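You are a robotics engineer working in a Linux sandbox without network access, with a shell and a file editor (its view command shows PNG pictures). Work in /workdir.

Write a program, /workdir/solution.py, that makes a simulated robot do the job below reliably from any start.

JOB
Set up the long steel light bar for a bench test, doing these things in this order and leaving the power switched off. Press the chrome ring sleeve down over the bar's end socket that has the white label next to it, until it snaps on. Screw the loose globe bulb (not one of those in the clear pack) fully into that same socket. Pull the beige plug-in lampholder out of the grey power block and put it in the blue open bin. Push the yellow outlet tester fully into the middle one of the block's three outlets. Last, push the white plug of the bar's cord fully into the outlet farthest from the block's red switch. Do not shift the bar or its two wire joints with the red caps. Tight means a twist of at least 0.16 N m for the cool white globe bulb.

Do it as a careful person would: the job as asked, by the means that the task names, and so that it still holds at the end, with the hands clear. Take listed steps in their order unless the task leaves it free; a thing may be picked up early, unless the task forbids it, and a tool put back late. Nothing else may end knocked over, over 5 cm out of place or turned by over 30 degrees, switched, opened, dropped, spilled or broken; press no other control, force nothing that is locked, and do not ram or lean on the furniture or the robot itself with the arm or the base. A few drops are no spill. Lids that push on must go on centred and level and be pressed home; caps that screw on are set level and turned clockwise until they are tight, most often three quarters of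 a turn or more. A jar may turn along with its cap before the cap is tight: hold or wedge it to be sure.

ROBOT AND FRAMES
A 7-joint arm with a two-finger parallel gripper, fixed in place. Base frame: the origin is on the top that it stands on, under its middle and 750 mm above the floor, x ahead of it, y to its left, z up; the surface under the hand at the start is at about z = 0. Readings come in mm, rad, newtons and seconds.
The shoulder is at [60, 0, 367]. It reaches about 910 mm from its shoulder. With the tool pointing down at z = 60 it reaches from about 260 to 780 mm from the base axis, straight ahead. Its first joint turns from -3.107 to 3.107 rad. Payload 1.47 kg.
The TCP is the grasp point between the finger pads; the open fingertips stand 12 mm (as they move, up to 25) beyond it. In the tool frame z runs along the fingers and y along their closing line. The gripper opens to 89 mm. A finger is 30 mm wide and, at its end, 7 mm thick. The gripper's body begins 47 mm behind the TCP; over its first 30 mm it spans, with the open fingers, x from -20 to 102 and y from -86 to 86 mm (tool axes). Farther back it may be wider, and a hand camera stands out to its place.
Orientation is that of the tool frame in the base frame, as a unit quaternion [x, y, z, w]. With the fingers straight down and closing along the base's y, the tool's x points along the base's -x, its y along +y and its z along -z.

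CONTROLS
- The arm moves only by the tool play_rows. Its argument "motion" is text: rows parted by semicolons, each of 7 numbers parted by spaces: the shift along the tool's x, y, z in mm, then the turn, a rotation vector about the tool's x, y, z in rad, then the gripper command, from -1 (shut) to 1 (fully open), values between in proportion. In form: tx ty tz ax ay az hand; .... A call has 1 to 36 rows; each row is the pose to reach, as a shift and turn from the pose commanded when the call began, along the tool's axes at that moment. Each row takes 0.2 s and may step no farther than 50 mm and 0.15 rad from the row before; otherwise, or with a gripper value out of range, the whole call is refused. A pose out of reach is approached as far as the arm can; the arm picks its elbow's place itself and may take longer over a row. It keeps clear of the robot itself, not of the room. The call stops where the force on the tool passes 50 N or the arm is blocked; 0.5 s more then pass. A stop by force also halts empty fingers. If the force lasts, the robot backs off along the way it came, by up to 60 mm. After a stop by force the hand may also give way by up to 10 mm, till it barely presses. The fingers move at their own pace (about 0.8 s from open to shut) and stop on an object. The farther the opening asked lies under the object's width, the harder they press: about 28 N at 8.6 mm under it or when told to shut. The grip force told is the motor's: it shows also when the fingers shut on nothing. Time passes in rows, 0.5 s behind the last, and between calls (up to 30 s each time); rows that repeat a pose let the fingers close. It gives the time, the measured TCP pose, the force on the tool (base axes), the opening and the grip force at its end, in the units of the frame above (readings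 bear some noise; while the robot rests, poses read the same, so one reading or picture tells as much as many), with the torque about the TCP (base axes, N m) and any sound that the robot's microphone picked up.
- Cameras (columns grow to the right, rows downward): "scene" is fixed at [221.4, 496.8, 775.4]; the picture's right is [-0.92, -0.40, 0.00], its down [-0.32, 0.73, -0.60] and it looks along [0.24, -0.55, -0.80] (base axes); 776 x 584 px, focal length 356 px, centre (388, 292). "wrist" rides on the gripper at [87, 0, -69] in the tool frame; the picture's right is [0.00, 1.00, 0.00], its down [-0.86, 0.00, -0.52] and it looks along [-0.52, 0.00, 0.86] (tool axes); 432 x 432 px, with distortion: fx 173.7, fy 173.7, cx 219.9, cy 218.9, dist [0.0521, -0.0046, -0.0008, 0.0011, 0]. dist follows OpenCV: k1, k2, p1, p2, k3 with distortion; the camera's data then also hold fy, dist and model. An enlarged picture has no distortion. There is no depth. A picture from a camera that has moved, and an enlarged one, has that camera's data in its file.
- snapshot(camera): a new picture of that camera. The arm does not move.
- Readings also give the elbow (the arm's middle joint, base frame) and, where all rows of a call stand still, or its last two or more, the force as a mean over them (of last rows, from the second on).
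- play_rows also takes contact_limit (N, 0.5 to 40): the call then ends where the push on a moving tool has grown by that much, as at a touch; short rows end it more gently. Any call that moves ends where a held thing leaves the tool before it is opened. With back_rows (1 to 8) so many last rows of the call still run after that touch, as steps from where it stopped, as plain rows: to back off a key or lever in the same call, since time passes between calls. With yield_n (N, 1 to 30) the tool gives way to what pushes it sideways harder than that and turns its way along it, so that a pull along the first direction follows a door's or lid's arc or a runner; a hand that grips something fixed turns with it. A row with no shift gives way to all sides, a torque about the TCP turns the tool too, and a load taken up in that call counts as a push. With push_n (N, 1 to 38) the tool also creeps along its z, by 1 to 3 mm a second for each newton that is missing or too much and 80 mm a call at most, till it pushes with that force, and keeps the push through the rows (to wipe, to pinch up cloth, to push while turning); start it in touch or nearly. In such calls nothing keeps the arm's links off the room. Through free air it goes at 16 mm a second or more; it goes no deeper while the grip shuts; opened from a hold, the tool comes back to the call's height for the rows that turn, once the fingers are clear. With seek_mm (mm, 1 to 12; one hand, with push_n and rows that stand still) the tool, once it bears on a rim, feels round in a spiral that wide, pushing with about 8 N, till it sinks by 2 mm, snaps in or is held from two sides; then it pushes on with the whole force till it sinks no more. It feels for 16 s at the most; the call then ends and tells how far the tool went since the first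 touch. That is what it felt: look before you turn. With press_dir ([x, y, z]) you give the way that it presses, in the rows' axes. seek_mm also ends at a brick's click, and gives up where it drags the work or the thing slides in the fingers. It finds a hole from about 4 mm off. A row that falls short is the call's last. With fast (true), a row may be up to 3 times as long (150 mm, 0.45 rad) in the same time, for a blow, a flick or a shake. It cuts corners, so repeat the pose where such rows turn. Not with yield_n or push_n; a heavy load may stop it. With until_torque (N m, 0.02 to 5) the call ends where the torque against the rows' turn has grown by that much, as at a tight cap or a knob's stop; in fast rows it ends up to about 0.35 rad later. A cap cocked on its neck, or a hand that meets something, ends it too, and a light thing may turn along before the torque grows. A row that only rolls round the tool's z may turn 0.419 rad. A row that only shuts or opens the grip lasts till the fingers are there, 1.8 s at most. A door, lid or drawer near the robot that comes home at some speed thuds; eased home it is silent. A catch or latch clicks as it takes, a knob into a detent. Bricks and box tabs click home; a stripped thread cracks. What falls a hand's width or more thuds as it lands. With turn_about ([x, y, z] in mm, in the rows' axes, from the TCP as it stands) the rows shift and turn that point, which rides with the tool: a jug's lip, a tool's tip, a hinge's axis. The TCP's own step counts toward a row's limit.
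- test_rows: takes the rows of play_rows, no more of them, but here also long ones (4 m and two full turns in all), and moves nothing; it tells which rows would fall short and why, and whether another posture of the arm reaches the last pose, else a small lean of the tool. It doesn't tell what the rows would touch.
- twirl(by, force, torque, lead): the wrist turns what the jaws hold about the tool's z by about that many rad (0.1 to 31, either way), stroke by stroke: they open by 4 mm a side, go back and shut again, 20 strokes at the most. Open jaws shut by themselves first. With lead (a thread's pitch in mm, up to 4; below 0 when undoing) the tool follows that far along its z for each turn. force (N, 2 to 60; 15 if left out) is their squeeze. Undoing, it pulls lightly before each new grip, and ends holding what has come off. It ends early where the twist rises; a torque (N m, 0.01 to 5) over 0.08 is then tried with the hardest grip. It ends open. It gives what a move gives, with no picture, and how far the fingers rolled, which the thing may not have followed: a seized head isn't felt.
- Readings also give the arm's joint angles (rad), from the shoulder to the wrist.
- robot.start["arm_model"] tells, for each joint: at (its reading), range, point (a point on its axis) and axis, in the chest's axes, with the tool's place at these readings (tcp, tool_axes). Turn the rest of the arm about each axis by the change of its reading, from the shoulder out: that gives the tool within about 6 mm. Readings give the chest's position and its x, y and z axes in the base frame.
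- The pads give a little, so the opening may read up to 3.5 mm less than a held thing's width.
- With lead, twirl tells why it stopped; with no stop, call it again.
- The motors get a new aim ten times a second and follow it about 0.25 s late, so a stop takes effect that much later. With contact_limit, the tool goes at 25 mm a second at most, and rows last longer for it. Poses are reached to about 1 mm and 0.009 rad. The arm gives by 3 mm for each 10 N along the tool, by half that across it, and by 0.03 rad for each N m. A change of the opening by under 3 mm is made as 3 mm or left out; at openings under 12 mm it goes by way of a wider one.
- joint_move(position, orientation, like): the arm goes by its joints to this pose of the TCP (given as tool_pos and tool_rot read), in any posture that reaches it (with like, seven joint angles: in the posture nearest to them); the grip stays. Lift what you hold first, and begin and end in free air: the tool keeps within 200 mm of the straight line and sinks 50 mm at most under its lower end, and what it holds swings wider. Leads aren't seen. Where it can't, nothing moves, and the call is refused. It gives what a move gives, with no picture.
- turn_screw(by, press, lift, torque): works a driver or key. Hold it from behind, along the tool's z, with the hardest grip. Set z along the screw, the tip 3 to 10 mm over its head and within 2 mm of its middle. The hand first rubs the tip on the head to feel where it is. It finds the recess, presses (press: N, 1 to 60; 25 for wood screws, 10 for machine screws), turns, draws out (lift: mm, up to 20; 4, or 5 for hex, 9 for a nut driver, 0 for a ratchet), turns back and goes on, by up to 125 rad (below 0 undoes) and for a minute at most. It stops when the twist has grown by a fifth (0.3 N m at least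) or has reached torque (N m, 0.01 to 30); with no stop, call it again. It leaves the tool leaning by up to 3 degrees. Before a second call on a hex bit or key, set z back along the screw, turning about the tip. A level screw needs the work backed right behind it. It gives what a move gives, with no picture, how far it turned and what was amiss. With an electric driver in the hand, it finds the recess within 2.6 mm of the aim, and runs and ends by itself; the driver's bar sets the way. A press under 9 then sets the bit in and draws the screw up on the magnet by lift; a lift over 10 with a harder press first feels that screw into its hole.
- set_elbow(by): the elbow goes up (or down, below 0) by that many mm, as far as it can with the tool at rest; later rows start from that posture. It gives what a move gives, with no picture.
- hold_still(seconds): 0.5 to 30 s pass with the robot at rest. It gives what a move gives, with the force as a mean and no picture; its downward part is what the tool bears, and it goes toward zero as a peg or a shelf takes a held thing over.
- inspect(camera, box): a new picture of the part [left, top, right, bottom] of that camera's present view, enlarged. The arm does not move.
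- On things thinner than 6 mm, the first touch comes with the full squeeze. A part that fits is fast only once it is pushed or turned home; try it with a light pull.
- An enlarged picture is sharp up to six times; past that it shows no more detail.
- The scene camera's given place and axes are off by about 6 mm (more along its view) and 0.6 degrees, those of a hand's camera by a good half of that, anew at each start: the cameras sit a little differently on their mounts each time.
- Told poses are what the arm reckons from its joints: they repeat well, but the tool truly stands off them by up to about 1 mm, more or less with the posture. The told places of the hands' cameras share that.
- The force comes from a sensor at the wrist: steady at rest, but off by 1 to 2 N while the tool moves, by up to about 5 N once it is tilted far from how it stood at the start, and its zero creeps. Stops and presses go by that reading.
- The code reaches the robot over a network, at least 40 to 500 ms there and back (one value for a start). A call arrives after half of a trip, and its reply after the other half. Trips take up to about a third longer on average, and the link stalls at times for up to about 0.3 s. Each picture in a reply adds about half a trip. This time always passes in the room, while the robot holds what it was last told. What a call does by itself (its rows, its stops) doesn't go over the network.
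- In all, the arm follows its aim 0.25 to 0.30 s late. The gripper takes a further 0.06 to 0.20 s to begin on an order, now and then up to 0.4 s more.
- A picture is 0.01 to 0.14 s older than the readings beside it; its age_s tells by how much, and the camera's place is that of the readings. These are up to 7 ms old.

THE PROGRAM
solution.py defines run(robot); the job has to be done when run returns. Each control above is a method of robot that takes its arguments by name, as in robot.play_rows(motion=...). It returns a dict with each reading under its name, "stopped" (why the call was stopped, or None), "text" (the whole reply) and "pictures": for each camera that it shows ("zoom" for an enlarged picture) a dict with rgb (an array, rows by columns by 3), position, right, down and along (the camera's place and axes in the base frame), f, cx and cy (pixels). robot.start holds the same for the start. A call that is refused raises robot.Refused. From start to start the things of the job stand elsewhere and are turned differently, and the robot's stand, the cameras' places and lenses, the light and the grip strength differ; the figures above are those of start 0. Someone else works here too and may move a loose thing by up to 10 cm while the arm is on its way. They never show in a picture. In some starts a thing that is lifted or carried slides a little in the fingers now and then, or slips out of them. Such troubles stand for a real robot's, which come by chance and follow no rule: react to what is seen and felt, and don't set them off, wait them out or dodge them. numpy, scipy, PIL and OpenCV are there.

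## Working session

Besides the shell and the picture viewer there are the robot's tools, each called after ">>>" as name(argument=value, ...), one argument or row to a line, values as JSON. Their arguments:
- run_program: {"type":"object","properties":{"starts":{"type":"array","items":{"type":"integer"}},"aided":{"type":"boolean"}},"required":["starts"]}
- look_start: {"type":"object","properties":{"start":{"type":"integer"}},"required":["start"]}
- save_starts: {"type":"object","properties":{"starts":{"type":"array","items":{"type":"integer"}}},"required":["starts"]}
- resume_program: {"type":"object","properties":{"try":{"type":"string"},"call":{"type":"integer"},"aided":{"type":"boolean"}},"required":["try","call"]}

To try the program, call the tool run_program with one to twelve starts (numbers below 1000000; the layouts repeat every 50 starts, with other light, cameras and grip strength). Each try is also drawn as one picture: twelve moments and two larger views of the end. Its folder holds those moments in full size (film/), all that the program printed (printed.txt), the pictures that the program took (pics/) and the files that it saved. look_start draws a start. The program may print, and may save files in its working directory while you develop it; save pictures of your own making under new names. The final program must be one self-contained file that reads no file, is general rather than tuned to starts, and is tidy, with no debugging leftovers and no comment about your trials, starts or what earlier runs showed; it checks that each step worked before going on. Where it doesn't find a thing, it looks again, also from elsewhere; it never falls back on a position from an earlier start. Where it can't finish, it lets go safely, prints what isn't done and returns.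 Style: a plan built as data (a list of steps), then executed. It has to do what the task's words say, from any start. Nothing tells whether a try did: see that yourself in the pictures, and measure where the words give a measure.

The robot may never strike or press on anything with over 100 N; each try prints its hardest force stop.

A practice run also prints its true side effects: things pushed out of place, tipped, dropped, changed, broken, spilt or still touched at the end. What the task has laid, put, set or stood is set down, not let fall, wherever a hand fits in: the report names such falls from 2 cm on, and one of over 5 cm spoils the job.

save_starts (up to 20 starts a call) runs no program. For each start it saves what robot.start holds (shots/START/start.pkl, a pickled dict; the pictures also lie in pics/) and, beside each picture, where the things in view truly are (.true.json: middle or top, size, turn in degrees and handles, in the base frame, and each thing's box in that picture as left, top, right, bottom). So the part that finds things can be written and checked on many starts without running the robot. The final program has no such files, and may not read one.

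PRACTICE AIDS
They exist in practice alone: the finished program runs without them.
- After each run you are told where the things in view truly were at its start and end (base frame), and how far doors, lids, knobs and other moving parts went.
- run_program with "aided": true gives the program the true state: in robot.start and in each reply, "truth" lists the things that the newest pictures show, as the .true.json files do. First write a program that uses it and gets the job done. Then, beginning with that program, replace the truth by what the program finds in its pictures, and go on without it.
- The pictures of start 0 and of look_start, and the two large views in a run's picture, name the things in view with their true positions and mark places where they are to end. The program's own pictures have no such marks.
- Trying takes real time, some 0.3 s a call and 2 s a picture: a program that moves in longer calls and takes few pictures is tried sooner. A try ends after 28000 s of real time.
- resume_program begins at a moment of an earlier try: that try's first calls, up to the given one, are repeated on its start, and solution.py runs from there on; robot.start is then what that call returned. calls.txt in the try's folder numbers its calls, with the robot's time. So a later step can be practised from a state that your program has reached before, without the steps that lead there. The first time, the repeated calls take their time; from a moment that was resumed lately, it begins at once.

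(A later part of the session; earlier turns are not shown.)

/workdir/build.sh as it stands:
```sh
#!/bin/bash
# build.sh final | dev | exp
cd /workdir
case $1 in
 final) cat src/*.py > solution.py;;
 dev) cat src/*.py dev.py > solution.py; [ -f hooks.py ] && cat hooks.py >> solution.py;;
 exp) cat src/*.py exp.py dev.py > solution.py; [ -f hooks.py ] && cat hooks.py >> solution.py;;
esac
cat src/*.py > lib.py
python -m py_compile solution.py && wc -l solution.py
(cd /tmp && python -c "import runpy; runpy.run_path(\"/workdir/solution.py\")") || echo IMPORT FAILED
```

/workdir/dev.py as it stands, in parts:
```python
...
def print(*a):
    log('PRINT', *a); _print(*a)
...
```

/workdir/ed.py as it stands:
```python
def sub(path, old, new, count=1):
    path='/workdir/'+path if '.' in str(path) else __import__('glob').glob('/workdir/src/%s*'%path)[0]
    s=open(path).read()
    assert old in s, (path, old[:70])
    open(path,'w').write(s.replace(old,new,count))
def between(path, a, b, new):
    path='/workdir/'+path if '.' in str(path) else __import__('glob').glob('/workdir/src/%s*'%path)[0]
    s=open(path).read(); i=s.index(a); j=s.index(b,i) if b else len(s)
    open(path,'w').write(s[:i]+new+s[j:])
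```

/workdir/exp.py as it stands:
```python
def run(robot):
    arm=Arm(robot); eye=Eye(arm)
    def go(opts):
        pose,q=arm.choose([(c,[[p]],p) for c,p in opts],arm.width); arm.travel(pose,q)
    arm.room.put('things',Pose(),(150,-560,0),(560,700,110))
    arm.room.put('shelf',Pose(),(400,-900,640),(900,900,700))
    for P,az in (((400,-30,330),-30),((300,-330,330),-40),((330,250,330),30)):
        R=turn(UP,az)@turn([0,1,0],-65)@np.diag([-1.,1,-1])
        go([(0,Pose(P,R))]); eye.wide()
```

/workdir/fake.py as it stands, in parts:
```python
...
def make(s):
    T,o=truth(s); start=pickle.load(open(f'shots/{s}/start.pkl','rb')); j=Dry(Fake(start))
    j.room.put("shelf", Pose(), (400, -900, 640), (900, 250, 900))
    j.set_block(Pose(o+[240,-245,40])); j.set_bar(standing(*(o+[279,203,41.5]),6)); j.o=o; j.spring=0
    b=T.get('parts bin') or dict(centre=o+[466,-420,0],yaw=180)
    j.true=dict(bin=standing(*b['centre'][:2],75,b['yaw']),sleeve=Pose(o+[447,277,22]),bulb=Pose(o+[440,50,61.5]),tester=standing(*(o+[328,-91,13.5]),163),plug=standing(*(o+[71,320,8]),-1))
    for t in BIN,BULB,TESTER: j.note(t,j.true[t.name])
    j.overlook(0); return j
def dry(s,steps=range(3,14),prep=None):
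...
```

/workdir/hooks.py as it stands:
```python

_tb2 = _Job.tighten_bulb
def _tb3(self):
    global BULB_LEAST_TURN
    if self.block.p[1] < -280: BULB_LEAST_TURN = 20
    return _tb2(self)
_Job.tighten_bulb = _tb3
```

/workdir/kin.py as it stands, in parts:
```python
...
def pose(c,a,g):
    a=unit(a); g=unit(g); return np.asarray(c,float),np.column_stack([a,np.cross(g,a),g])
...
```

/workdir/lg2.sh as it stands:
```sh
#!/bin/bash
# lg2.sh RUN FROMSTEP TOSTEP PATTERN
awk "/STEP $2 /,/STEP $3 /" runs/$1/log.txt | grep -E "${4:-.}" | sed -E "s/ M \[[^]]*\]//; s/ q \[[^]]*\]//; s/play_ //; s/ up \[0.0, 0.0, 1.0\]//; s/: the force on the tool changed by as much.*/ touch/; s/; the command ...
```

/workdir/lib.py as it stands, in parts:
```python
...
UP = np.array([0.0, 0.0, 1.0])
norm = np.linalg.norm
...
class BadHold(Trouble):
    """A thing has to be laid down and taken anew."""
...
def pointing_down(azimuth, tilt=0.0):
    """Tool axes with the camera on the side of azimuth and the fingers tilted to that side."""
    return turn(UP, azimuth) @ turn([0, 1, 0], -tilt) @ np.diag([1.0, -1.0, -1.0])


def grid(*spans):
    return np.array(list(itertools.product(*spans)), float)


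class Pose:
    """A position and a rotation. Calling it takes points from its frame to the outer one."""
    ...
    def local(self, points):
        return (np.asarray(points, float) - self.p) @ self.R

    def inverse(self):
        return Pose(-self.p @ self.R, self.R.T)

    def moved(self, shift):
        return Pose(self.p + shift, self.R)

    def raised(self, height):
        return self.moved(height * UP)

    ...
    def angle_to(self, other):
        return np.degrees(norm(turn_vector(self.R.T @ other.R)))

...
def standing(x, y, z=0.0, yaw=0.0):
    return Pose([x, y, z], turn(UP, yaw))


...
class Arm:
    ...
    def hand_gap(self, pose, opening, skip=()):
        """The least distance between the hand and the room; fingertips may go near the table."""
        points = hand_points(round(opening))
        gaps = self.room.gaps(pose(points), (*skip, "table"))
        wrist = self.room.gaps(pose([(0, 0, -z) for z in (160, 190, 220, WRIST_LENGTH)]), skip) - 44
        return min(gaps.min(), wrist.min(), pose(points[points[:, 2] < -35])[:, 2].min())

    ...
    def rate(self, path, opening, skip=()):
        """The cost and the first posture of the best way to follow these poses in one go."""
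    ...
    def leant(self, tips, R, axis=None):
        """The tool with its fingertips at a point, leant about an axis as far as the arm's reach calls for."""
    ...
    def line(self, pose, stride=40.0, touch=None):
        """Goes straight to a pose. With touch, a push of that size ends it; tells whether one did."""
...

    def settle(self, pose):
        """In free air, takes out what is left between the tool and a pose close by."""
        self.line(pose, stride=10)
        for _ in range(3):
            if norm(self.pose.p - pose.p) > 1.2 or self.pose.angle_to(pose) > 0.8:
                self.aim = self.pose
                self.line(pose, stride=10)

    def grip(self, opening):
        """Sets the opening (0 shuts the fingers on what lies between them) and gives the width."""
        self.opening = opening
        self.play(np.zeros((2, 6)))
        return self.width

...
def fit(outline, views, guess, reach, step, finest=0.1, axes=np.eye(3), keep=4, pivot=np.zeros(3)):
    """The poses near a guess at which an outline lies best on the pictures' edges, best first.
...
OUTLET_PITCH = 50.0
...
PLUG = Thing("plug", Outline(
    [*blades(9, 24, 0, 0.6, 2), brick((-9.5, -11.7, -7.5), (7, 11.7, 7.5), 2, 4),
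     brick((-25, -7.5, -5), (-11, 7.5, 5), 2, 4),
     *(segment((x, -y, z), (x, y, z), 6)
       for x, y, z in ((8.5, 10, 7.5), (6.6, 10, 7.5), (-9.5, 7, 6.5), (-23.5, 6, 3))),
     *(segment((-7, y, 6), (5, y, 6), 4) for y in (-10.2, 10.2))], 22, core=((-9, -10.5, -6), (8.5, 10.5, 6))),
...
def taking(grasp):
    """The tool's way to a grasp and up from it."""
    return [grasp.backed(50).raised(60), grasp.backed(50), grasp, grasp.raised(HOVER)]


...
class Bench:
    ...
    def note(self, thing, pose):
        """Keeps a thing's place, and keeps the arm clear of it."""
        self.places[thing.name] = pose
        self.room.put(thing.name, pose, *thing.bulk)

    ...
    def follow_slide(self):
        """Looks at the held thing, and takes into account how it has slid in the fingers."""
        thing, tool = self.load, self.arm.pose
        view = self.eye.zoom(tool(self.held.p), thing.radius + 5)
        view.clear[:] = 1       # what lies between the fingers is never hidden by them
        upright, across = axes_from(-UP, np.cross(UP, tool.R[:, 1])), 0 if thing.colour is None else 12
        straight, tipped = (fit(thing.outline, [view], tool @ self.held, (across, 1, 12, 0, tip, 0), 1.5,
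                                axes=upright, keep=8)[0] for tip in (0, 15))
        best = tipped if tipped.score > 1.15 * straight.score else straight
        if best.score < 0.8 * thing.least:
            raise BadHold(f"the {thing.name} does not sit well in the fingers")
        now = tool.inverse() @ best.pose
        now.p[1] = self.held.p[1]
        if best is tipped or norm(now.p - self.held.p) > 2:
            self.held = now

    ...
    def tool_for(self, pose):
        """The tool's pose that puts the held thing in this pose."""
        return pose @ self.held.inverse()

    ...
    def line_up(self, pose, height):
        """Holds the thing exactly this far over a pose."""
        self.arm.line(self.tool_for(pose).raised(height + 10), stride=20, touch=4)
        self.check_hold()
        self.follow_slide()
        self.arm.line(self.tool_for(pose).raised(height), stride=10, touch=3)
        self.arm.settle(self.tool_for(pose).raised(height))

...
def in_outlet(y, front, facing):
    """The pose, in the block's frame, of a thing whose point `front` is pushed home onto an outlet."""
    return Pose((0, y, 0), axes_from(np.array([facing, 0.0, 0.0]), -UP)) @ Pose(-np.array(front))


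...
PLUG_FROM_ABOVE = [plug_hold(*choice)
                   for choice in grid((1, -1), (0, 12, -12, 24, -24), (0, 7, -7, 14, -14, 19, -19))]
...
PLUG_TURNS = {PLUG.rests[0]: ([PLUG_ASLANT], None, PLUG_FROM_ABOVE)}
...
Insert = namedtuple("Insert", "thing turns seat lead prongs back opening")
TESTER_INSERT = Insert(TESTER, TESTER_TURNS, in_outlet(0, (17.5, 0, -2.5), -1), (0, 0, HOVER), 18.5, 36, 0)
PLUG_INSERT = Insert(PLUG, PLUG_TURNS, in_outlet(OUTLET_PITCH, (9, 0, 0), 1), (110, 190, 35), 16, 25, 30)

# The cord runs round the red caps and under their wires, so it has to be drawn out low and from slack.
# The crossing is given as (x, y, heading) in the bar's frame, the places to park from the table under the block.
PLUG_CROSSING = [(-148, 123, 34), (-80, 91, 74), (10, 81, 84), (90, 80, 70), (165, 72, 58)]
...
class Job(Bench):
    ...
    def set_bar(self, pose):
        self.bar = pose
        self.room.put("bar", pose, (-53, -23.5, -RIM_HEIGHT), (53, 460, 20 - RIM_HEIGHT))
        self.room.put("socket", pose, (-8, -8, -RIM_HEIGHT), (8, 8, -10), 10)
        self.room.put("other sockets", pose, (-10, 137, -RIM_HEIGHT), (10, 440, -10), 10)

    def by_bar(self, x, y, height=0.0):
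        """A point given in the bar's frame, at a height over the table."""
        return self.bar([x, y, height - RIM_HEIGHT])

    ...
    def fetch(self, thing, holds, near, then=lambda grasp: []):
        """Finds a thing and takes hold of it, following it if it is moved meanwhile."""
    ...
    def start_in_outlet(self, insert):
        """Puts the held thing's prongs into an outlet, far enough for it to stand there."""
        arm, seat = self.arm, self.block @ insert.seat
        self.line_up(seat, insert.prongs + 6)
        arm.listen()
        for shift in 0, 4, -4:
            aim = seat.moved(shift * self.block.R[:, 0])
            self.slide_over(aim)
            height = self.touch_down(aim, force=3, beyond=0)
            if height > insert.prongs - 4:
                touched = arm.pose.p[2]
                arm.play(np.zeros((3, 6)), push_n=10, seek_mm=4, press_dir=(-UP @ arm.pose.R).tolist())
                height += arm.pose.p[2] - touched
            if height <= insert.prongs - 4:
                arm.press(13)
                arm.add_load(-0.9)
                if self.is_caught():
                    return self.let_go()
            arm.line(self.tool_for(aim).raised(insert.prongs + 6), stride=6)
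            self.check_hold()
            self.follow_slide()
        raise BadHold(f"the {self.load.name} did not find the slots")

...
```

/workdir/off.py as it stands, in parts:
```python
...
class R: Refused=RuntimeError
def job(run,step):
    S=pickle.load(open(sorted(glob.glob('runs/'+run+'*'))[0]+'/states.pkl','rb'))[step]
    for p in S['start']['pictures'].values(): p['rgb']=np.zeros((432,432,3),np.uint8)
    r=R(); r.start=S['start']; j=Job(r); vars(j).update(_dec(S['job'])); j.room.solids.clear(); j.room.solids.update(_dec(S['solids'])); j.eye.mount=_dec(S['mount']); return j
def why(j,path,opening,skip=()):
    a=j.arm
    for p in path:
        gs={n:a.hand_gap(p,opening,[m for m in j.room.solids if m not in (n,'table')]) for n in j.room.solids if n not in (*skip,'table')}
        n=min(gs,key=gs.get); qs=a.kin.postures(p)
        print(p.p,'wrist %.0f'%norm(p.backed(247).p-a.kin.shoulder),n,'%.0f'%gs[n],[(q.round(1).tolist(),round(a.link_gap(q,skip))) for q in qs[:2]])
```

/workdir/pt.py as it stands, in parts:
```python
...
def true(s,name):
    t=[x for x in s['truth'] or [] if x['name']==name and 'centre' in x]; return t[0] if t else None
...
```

```bash
cd /workdir; cat > e1.py <<'E'
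from ed import *
between(2,'    def settle(self, pose):','    def grip(self, opening):','''    def is_at(self, pose):
        return norm(self.pose.p - pose.p) < 1.2 and self.pose.angle_to(pose) < 0.8

    def settle(self, pose):
        """In free air, brings the tool exactly to a pose close by."""
        for _ in range(4):
            if not self.is_at(self.aim):
                self.aim = self.pose
            if self.line(pose, stride=3, touch=5):
                raise BadHold("the hand met something")
            if self.is_at(pose):
                return

''')
between(5,'        straight, tipped = (fit(','        now = tool.inverse() @ best.pose','''        still, straight, tipped = (fit(thing.outline, [view], tool @ self.held, reach, 1.5, axes=upright, keep=8)[0]
                                   for reach in ((0, 1, 2, 0, 0, 0), (across, 1, 12, 0, 0, 0), (across, 1, 12, 0, 15, 0)))
        best = tipped if tipped.score > 1.15 * straight.score else straight
        if best.score < 0.8 * thing.least:
            raise BadHold(f"the {thing.name} does not sit well in the fingers")
        if thing is PLUG and best.score < 1.35 * still.score:       # it is too small to show a slight slide
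            return
''')
sub(5,'''        self.arm.line(self.tool_for(pose).raised(height), stride=10, touch=3)
        self.arm.settle''','''        self.arm.settle''')
sub(6,'''        for shift in 0, 4, -4:
            aim = seat.moved(shift * self.block.R[:, 0])''','''        for shift in OUTLET_TRIES:
            aim = seat.moved(self.block.R[:, :2] @ shift)''')
sub(6,'''PLUG_INSERT = Insert(PLUG, PLUG_TURNS, in_outlet(OUTLET_PITCH, (9, 0, 0), 1), (110, 190, 35), 16, 25, 30)
''','''PLUG_INSERT = Insert(PLUG, PLUG_TURNS, in_outlet(OUTLET_PITCH, (9, 0, 0), 1), (110, 190, 35), 16, 25, 30)
OUTLET_TRIES = [(-0.6, 0.3), (3, 0), (-4, 0), (-1, 1.5), (1.5, -1.5), (-2, -1)]     # where to begin feeling for it
''')
E
python e1.py; awk 'length>120' src/*.py; W=170 ./lg2.sh 074_start4 8 9 | head -30; python - <<'E'
from off import *
j=job('074_start4',8); print(j.bar.p,j.bar.yaw,j.block.p)
for r in ['074_start17','068_start2','073_start12']:
    k=job(r,7 if '073' in r else 8); print(r,k.bar.p,k.bar.yaw, k.arm.kin.shoulder)
print(j.arm.kin.shoulder)
E
```

```text
                                   for reach in ((0, 1, 2, 0, 0, 0), (across, 1, 12, 0, 0, 0), (across, 1, 12, 0, 15, 0)))
STEP 8 bring the plug across the bar after call 273
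#274 cross_bar>fetch>find>look_at>grip t535 [230. 153.7 190.8] F [0.5 0.1 0.1] w 60.5 
#275 joint cross_bar>fetch>find>look_at>go>approach>travel t537 [292.8 333. 226.2] F [0.4 0.1 0.2] w 60.5 
#276 joint cross_bar>fetch>find>look_at>go>approach>travel t539 [243.5 544.9 229.3] F [0.4 0.5 0.2] w 60.5 
#277 joint cross_bar>fetch>find>look_at>go>approach>travel t541 [ 76.5 715.7 206.3] F [ 0.6 -0.3 0.5] w 60.5 
#278 pic 41 cross_bar>fetch>find>zoom
 CAPS black [1, 1] white [0, 0]
 SEE PLUG 0.33 [ 72.3 719.3 8. ] yaw -1 TRUE [([71, 720, 8], -91, 92)]
#279 joint cross_bar>fetch>find>examine>look_at>go>approach>travel t544 [ 74.9 706.1 140.6] F [0.5 0.5 0. ] w 60.5 
#280 joint cross_bar>fetch>find>examine>look_at>go>approach>travel t545 [ 73.1 681.6 86.4] F [0.2 0. 0.4] w 60.5 
#281 pic 42 cross_bar>fetch>find>examine>zoom
 CAPS black [1, 1] white [0, 0]
 SEE PLUG 0.49 [ 72.4 719.5 8. ] yaw -1 TRUE [([71, 720, 8], -91, 92)]
 SEE PLUG 0.19 [109.5 719.9 8. ] yaw -178 TRUE [([71, 720, 8], -91, 92)]
PRINT While trying to bring the plug across the bar: there is no way to reach it.
#282 recover>line t549 [ 73.5 681.2 169.5] F [0.1 0.5 0.3] w 60.5 
#283 joint cross_bar>fetch>find>examine>look_at>go>approach>travel t550 [ 72.5 682.8 86.2] F [-0.4 0. 0.2] w 60.5 
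#284 pic 43 cross_bar>fetch>find>examine>zoom
 CAPS black [1, 1] white [0, 0]
 SEE PLUG 0.49 [ 72.3 719.4 8. ] yaw -1 TRUE [([71, 720, 8], -91, 92)]
PRINT While trying to bring the plug across the bar: there is no way to reach it.
#285 recover>line t554 [ 72.6 682.2 169.6] F [ 0.4 -0.1 0.2] w 60.5 
#286 joint cross_bar>fetch>find>examine>look_at>go>approach>travel t556 [ 72.6 682.2 86.6] F [0.1 0.4 0.8] w 60.5 
#287 pic 44 cross_bar>fetch>find>examine>zoom
 CAPS black [1, 1] white [0, 0]
 SEE PLUG 0.47 [ 72.3 719.6 8. ] yaw -1 TRUE [([71, 720, 8], -91, 92)]
 SEE PLUG 0.19 [107.9 719. 8. ] yaw 180 TRUE [([71, 720, 8], -91, 92)]
PRINT While trying to bring the plug across the bar: there is no way to reach it.
#288 recover>line t560 [ 72.6 682.2 169.6] F [ 0.2 -0.1 0.6] w 60.5 
#289 joint cross_bar>fetch>find>examine>look_at>go>approach>travel t561 [ 73.1 682.7 86.5] F [0.9 0.1 0.8] w 60.5 
[282.81 603.62  41.5 ] 5.729577951308232 [240.86 154.16  40.15]
074_start17 [279.57 603.83  41.5 ] 5.729577951308232 [ 60.1   0.  366.9]
068_start2 [279.38 602.78  41.5 ] 6.047887837492023 [ 60.   0. 367.]
073_start12 [281.55 602.46  41.5 ] 6.684507609859605 [ 60.1   0.  366.8]
[ 60.1   0.1 367. ]
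```

```bash
cd /workdir; python - <<'E'
from ed import *
sub(5,'''        still, straight, tipped = (fit(thing.outline, [view], tool @ self.held, reach, 1.5, axes=upright, keep=8)[0]
                                   for reach in ((0, 1, 2, 0, 0, 0), (across, 1, 12, 0, 0, 0), (across, 1, 12, 0, 15, 0)))
''','''        still, straight, tipped = (
            fit(thing.outline, [view], tool @ self.held, (aside, 1, down, 0, tip, 0), 1.5, axes=upright, keep=8)[0]
            for aside, down, tip in ((0, 2, 0), (across, 12, 0), (across, 12, 15)))
''')
E
./build.sh dev; cat > t33.py <<'E'
from off import *
j=job('074_start4',8); a=j.arm
plug=standing(72.4,719.5,8,-1); j.note(PLUG,plug)
def crossing(grasp):
    flip = 180 * (grasp.R[:, 0] @ plug.R[:, 0] < 0)
    ahead = [stop for stop in PLUG_CROSSING[:-1] if stop[0] > j.bar.local(grasp.p)[0] + 20]
    return [a.leant(j.by_bar(x, y, 33), pointing_down(j.bar.yaw + heading + flip)) for x, y, heading in [*ahead, PLUG_CROSSING[-1]]]
ch=grid((1, -1), (0, 12, -12, 24, -24), (0, 7, -7, 14, -14, 19, -19))
for c,h in zip(ch,PLUG_FROM_ABOVE):
    g=plug@h.pose
    t=a.rate(taking(g),31,['plug'])[0]; w=a.rate(taking(g)+crossing(g),31,['plug'])[0]
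    if t<99: print(c,'%.1f %.1f'%(t,w))
g=plug@PLUG_FROM_ABOVE[6].pose
why(j,taking(g)+crossing(g),31,['plug'])
g=plug@PLUG_FROM_ABOVE[5].pose
why(j,taking(g),31,['plug'])
E
python t33.py
```

```text
2015 solution.py
[1. 0. 7.] 0.6 inf
[ 1.  0. 14.] 0.5 inf
[ 1.  0. 19.] 0.5 inf
[ 1. 12.  7.] 0.8 inf
[ 1. 12. 14.] 0.7 inf
[ 1. 12. 19.] 0.8 inf
[  1. -12.   7.] 0.6 inf
[  1. -12.  14.] 0.4 inf
[  1. -12.  19.] 0.4 inf
[ 1. 24. 14.] 0.9 inf
[ 1. 24. 19.] 1.1 inf
[  1. -24.  14.] 0.4 inf
[  1. -24.  19.] 0.4 inf
[-1.  0.  7.] 0.4 inf
[-1.  0. 14.] 0.3 inf
[-1.  0. 19.] 0.3 inf
[-1. 12.  7.] 0.4 inf
[-1. 12. 14.] 0.3 inf
[-1. 12. 19.] 0.2 inf
[ -1. -12.   7.] 0.6 inf
[ -1. -12.  14.] 0.5 inf
[ -1. -12.  19.] 0.5 inf
[-1. 24. 14.] 0.3 inf
[-1. 24. 19.] 0.3 inf
[ -1. -24.  14.] 0.6 inf
[ -1. -24.  19.] 0.7 inf
[ 72.75 739.35 136.7 ] wrist 820 bar 152 []
[ 72.75 739.35  76.7 ] wrist 822 column 104 []
[ 72.46 723.08  29.42] wrist 810 column 57 []
[ 72.46 723.08  99.42] wrist 804 column 127 []
[122.92 707.34  60.04] wrist 674 bar 70 [([1.5, 1.1, 0.0, 1.2, -0.0, 0.7, 0.8], 137)]
[193.62 683.62  59.43] wrist 673 bar 16 [([1.4, 1.1, -0.0, 1.2, 0.0, 0.8, -0.0], 143)]
[283.05 680.28  60.57] wrist 668 bulb 3 [([1.3, 1.1, -0.0, 1.2, 0.0, 0.6, -0.3], 114)]
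[361.26 685.14  61.41] wrist 676 bulb 12 [([1.2, 1.2, -0.0, 1.1, 0.0, 0.5, -0.2], 101)]
[434.33 681.79  62.09] wrist 671 bulb 54 [([1.1, 1.2, -0.0, 1.1, 0.0, 0.4, -0.0], 96)]
[ 72.05 699.65 136.7 ] wrist 619 bulb 122 [([1.6, 0.8, -0.0, 1.5, 0.0, 0.5, 1.6], 102)]
[ 72.05 699.65  76.7 ] wrist 622 bulb 87 [([1.6, 0.9, -0.0, 1.5, 0.0, 0.4, 1.6], 111)]
[ 72.34 715.92  29.42] wrist 644 column 57 [([1.6, 1.1, -0.0, 1.3, 0.0, 0.4, 1.6], 120)]
[ 72.34 715.92  99.42] wrist 636 bulb 106 [([1.6, 0.9, -0.0, 1.4, 0.0, 0.4, 1.6], 111)]
```

```bash
cd /workdir; cat > e1.py <<'E'
from ed import *
between(6,'        def crossing(grasp):','        if not self.load:\n            self.fetch(PLUG, PLUG_FROM_ABOVE, self.by_bar(-195','''        @lru_cache(maxsize=None)
        def passing(x, y, heading):
            tools = [self.arm.leant(self.by_bar(x, y + aside, 33), pointing_down(self.bar.yaw + heading))
                     for aside in range(0, 21, 4)]
            return max(tools, key=lambda tool: min(self.arm.hand_gap(tool, 31, [PLUG.name]), 7))

        def crossing(grasp):
            flip = 180 * (grasp.R[:, 0] @ self.places[PLUG.name].R[:, 0] < 0)
            ahead = [stop for stop in PLUG_CROSSING[:-1] if stop[0] > self.bar.local(grasp.p)[0] + 20]
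            return [passing(x, y, heading + flip) for x, y, heading in [*ahead, PLUG_CROSSING[-1]]]

''')
E
python e1.py; ./build.sh dev; cat fake.py
```

```text
2020 solution.py
# dry run of the planning with a kinematic robot and perfect sight
import sys,time,traceback,lib
from lay import *
from lib import *
class Fake:
    class Refused(Exception): pass
    def __init__(s,start):
        s.start=start; s.kin=Kinematics(start); s.q=np.array(start['joint angles']); s.pose=s.kin.forward(s.q)[0]; s.w=88.9; s.n=0; s.job=None; s.top=0
    def reply(s,stopped=None,text=''):
        s.n+=1
        if s.job and s.job.load is PLUG: s.top=max(s.top,s.pose.p[2])
        return {'tool_pos':s.pose.p.copy(),'tool_rot':Rotation.from_matrix(s.pose.R).as_quat(),'joint angles':s.q.copy(),'gripper_width':s.w,'contact_force':np.zeros(3),'moment':np.zeros(3),'text':text,'stopped':stopped,'finger_force':0}
    def joint_move(s,position,orientation,like):
        s.pose=Pose(position,Rotation.from_quat(orientation).as_matrix()); s.q=np.array(like); return s.reply()
    def play_rows(s,motion,**o):
        base=s.job.arm.aim
        for row in motion.split(';'):
            r=np.array(row.split(),float); p=base@Pose(r[:3],Rotation.from_rotvec(r[3:6]).as_matrix())
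            q=s.kin.solve(p,s.q)
            if q is None: return s.reply(text='out of reach')
            s.q,s.pose=q,p
        w=(r[6]+1)/2*88.9; j=s.job
        s.w=max(w,j.hold.width) if j.hold and w<j.hold.width and (j.load or j.closing) else w
        return s.reply()
class Dry(Job):
    closing=False
    def __init__(s,robot):
        super().__init__(robot); robot.job=s; s.true={}; s.picks=0
    def find(s,thing,near):
        p=s.true[thing.name]; s.look_at(p.p,130+1.5*thing.radius,slant=0); s.note(thing,p); return p
    def track(s, thing, pose, share=1): return pose
    def follow_slide(s): pass
    def find_socket(s): s.look_at(s.bar.p,190)
    def stands_in(s,*a): return False
    def pick(s,*a,**k):
        s.closing=True
        try: super().pick(*a,**k); s.picks+=1
        finally: s.closing=False
    def touch_down(s,pose,force=0,beyond=0): s.arm.line(s.tool_for(pose)); return 0
    def set_down(s,pose):
        t=s.load; super().set_down(pose); s.true[t.name]=s.places[t.name]
        if t is PLUG: s.true[t.name]=Pose(pose.p,turn(UP,pose.yaw+s.spring))
    def sink_into(s,seat,play): s.touch_down(seat); s.arm.sounds='snap'
    def start_in_outlet(s,ins):
        seat=s.block@ins.seat; s.line_up(seat,ins.prongs+6); s.touch_down(seat.raised(8)); s.let_go(); s.arm.listen()
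    def loop_end(s):
        s.look_at(s.by_bar(-145,320),280,slant=0); return 0
    def pay_out(s,far):
        s.loop_end(); s.look_at(s.by_bar(-245,115),280,slant=0)
        S=[(-182,92,35),(-194,117,30),(-203,142,22),(-208,167,14),(-202,192,-16)] if far==350 else [(-321,62,15),(-325,88,-8),(-316,113,-17),(-302,138,-29),(-282,163,-34),(-260,189,-36)]
        o=[w for x,y,yaw in S if s.room.gap_to('stand',s.by_bar(x,y))>25 for w in s.cord_ways(standing(*s.by_bar(x,y),yaw),200)]
        g,way=s.arm.approach(o,36); s.arm.grip(36)
        for p in [g,*way,way[-1].raised(100)]: s.arm.line(p)
    def pull_lampholder(s): s.pick(LAMPHOLDER,LAMPHOLDER_HOLDS); s.lift(80); s.pulled=True
    def tighten_bulb(s): s.note(BULB,Pose(s.bar.p+36*UP)); s.room.put(BULB.name,Pose(s.bar.p+36*UP),*BULB.bulk[:2],46)
def press(s,most): s.sounds='snap'
lib.Arm.press=press
_line=lib.Arm.line
lib.Arm.line=lambda s,pose,stride=40,touch=None: _line(s,pose,40) or stride==2
def make(s):
    T,o=truth(s); start=pickle.load(open(f'shots/{s}/start.pkl','rb')); j=Dry(Fake(start))
    j.room.put("shelf", Pose(), (400, -900, 640), (900, 250, 900))
    j.set_block(Pose(o+[240,-245,40])); j.set_bar(standing(*(o+[279,203,41.5]),6)); j.o=o; j.spring=0
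    b=T.get('parts bin') or dict(centre=o+[466,-420,0],yaw=180)
    j.true=dict(bin=standing(*b['centre'][:2],75,b['yaw']),sleeve=Pose(o+[447,277,22]),bulb=Pose(o+[440,50,61.5]),tester=standing(*(o+[328,-91,13.5]),163),plug=standing(*(o+[71,320,8]),-1))
    for t in BIN,BULB,TESTER: j.note(t,j.true[t.name])
    j.overlook(0); return j
def dry(s,steps=range(3,14),prep=None):
    j=make(s); out=[]; t0=time.time()
    if prep: prep(j)
    plan=build_plan(j)
    for i in steps:
        t=time.time(); n=j.picks
        if i==10: j.spring=-15
        try: plan[i].action(); out.append('%d:%s%s'%(i,'p%d'%(j.picks-n) if i in (7,12) else '',' %ds'%(time.time()-t) if time.time()-t>12 else ''))
        except Trouble as e:
            out.append('FAIL %d %s %s'%(i,e,[f.name for f in traceback.extract_tb(e.__traceback__)][1:5])); break
    return '%s %s top%d %s'%(s,j.o[:2].astype(int).tolist(),j.arm.robot.top,' '.join(x for x in out if not x.endswith(':')))
if __name__=='__main__':
    from multiprocessing import Pool
    with Pool() as P:
        for r in P.imap(dry,[int(a) for a in sys.argv[1:]] or range(35)): print(r,flush=True)
```

```bash
cd /workdir; cat > fake2.py <<'E'
import fake,sys
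from fake import *
_truth=fake.truth
def one(a):
    s,sx,sy,bx,by=a
    def truth(s_):
        T,o=_truth(s_); n=np.array([sx,sy,0.]); T={k:{**v,'centre':np.array(v['centre'])+n-o} if 'centre' in v else v for k,v in T.items()}; return T,n
    fake.truth=truth
    def prep(j): j.set_bar(j.bar.moved((bx,by,0)))
    return str(a)+dry(s,prep=prep)
if __name__=='__main__':
    from multiprocessing import Pool
    A=[(4,0,400,4,1),(4,0,400,-3,5),(2,0,400,5,-5),(4,0,450,0,0),(4,0,350,0,0),(4,-50,400,0,0),(4,-50,350,0,0),(4,-50,450,0,0),(0,-50,-50,0,0),(0,0,100,0,0),(0,0,-100,0,0),(0,50,0,0,0),(0,50,50,0,0),(0,-50,100,0,0),(0,-100,0,0,0),(0,0,300,0,0),(0,0,150,0,0),(0,50,-50,0,0)]
    with Pool() as P:
        for r in P.imap(one,A): print(r,flush=True)
E
OMP_NUM_THREADS=1 timeout 560 python fake2.py
```

```text
(4, 0, 400, 4, 1)4 [0, 400] top223 7:p3 12:p1
(4, 0, 400, -3, 5)4 [0, 400] top223 7:p3 12:p1
(2, 0, 400, 5, -5)2 [0, 400] top223 7:p3 12:p1
(4, 0, 450, 0, 0)4 [0, 450] top0 FAIL 3 there is no way to reach it ['press_sleeve', 'fetch', 'pick', 'pick']
(4, 0, 350, 0, 0)4 [0, 350] top110 7:p3 12:p1
(4, -50, 400, 0, 0)4 [-50, 400] top110 7:p3 12:p1
(4, -50, 350, 0, 0)4 [-50, 350] top110 7:p3 12:p1
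(4, -50, 450, 0, 0)4 [-50, 450] top0 FAIL 6 the arm fell short of a pose ['bin_lampholder', 'pull_lampholder', 'lift', '<lambda>']
(0, -50, -50, 0, 0)0 [-50, -50] top0 FAIL 4 there is no way to reach it ['set_bulb', 'carry', 'approach', 'choose']
(0, 0, 100, 0, 0)0 [0, 100] top122 7:p4 12:p1
(0, 0, -100, 0, 0)0 [0, -100] top0 FAIL 3 there is no way to reach it ['press_sleeve', 'carry', 'approach', 'choose']
(0, 50, 0, 0, 0)0 [50, 0] top122 7:p4 12:p1
(0, 50, 50, 0, 0)0 [50, 50] top122 7:p4 12:p1
(0, -50, 100, 0, 0)0 [-50, 100] top122 7:p4 12:p1
(0, -100, 0, 0, 0)0 [-100, 0] top0 FAIL 3 there is no way to reach it ['press_sleeve', 'carry', 'approach', 'choose']
(0, 0, 300, 0, 0)0 [0, 300] top185 7:p4 12:p1
(0, 0, 150, 0, 0)0 [0, 150] top148 7:p4 12:p1
(0, 50, -50, 0, 0)0 [50, -50] top122 7:p4 12:p1
```

```bash
cd /workdir; cat > t34.py <<'E'
import fake
from fake import *
from off import why
_truth=fake.truth
def mk(s,sx,sy):
    def truth(s_):
        T,o=_truth(s_); n=np.array([sx,sy,0.]); T={k:{**v,'centre':np.array(v['centre'])+n-o} if 'centre' in v else v for k,v in T.items()}; return T,n
    fake.truth=truth; return make(s)
j=mk(0,-50,-50)
for yaw in (0,60,120,180,240,300):
    g=Pose(j.bar.p+49.5*UP,pointing_down(yaw)); print(yaw); why(j,taking(g),88.9,['bulb'])
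j=mk(4,0,450)
for az in (0,60,120,240):
  for tilt in (0,20,30):
    g=Pose(j.true['sleeve'].p+11*UP,pointing_down(az,tilt)); print(az,tilt, j.arm.rate(taking(g),66)[0])
E
python t34.py | cut -c1-170
```

```text
0
[229. 153. 201.] wrist 242 column 104 [([0.7, -0.7, -0.0, 3.0, -0.0, 0.8, 0.7], -5)]
[229. 153. 141.] wrist 229 stand 83 []
[229. 153.  91.] wrist 230 socket 54 []
[229. 153. 161.] wrist 232 stand 92 []
60
[229. 153. 201.] wrist 242 stand 98 [([0.7, -0.7, 0.0, 3.0, 0.0, 0.8, -0.3], -5)]
[229. 153. 141.] wrist 229 stand 51 []
[229. 153.  91.] wrist 230 stand 36 [([0.4, 0.3, 0.5, 2.6, 2.8, -0.3, -3.0], 117)]
[229. 153. 161.] wrist 232 stand 64 []
120
[229. 153. 201.] wrist 242 column 72 [([0.7, -0.7, -0.0, 3.0, 0.0, 0.8, -1.4], -5)]
[229. 153. 141.] wrist 229 stand 51 []
[229. 153.  91.] wrist 230 stand 36 []
[229. 153. 161.] wrist 232 stand 64 []
180
[229. 153. 201.] wrist 242 column 75 [([0.7, -0.7, 0.0, 3.0, 0.0, 0.8, -2.4], -5)]
[229. 153. 141.] wrist 229 column 75 []
[229. 153.  91.] wrist 230 socket 54 []
[229. 153. 161.] wrist 232 column 75 []
240
[229. 153. 201.] wrist 242 column 48 [([0.7, -0.7, 0.0, 3.0, 0.0, 0.8, 2.8], -5)]
[229. 153. 141.] wrist 229 column 48 []
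[229. 153.  91.] wrist 230 stand 36 [([0.6, 0.3, 0.2, 2.6, 3.0, -0.3, -0.1], 121)]
[229. 153. 161.] wrist 232 column 48 []
300
[229. 153. 201.] wrist 242 column 72 [([0.7, -0.7, 0.0, 3.0, 0.0, 0.8, 1.8], -5)]
[229. 153. 141.] wrist 229 stand 51 []
[229. 153.  91.] wrist 230 stand 36 []
[229. 153. 161.] wrist 232 stand 64 []
0 0 inf
0 20 inf
0 30 inf
60 0 inf
60 20 inf
60 30 inf
120 0 inf
120 20 inf
120 30 inf
240 0 inf
240 20 inf
240 30 inf
```

```bash
cd /workdir; rm -f hooks.py; ./build.sh dev
```

```text
2013 solution.py
```

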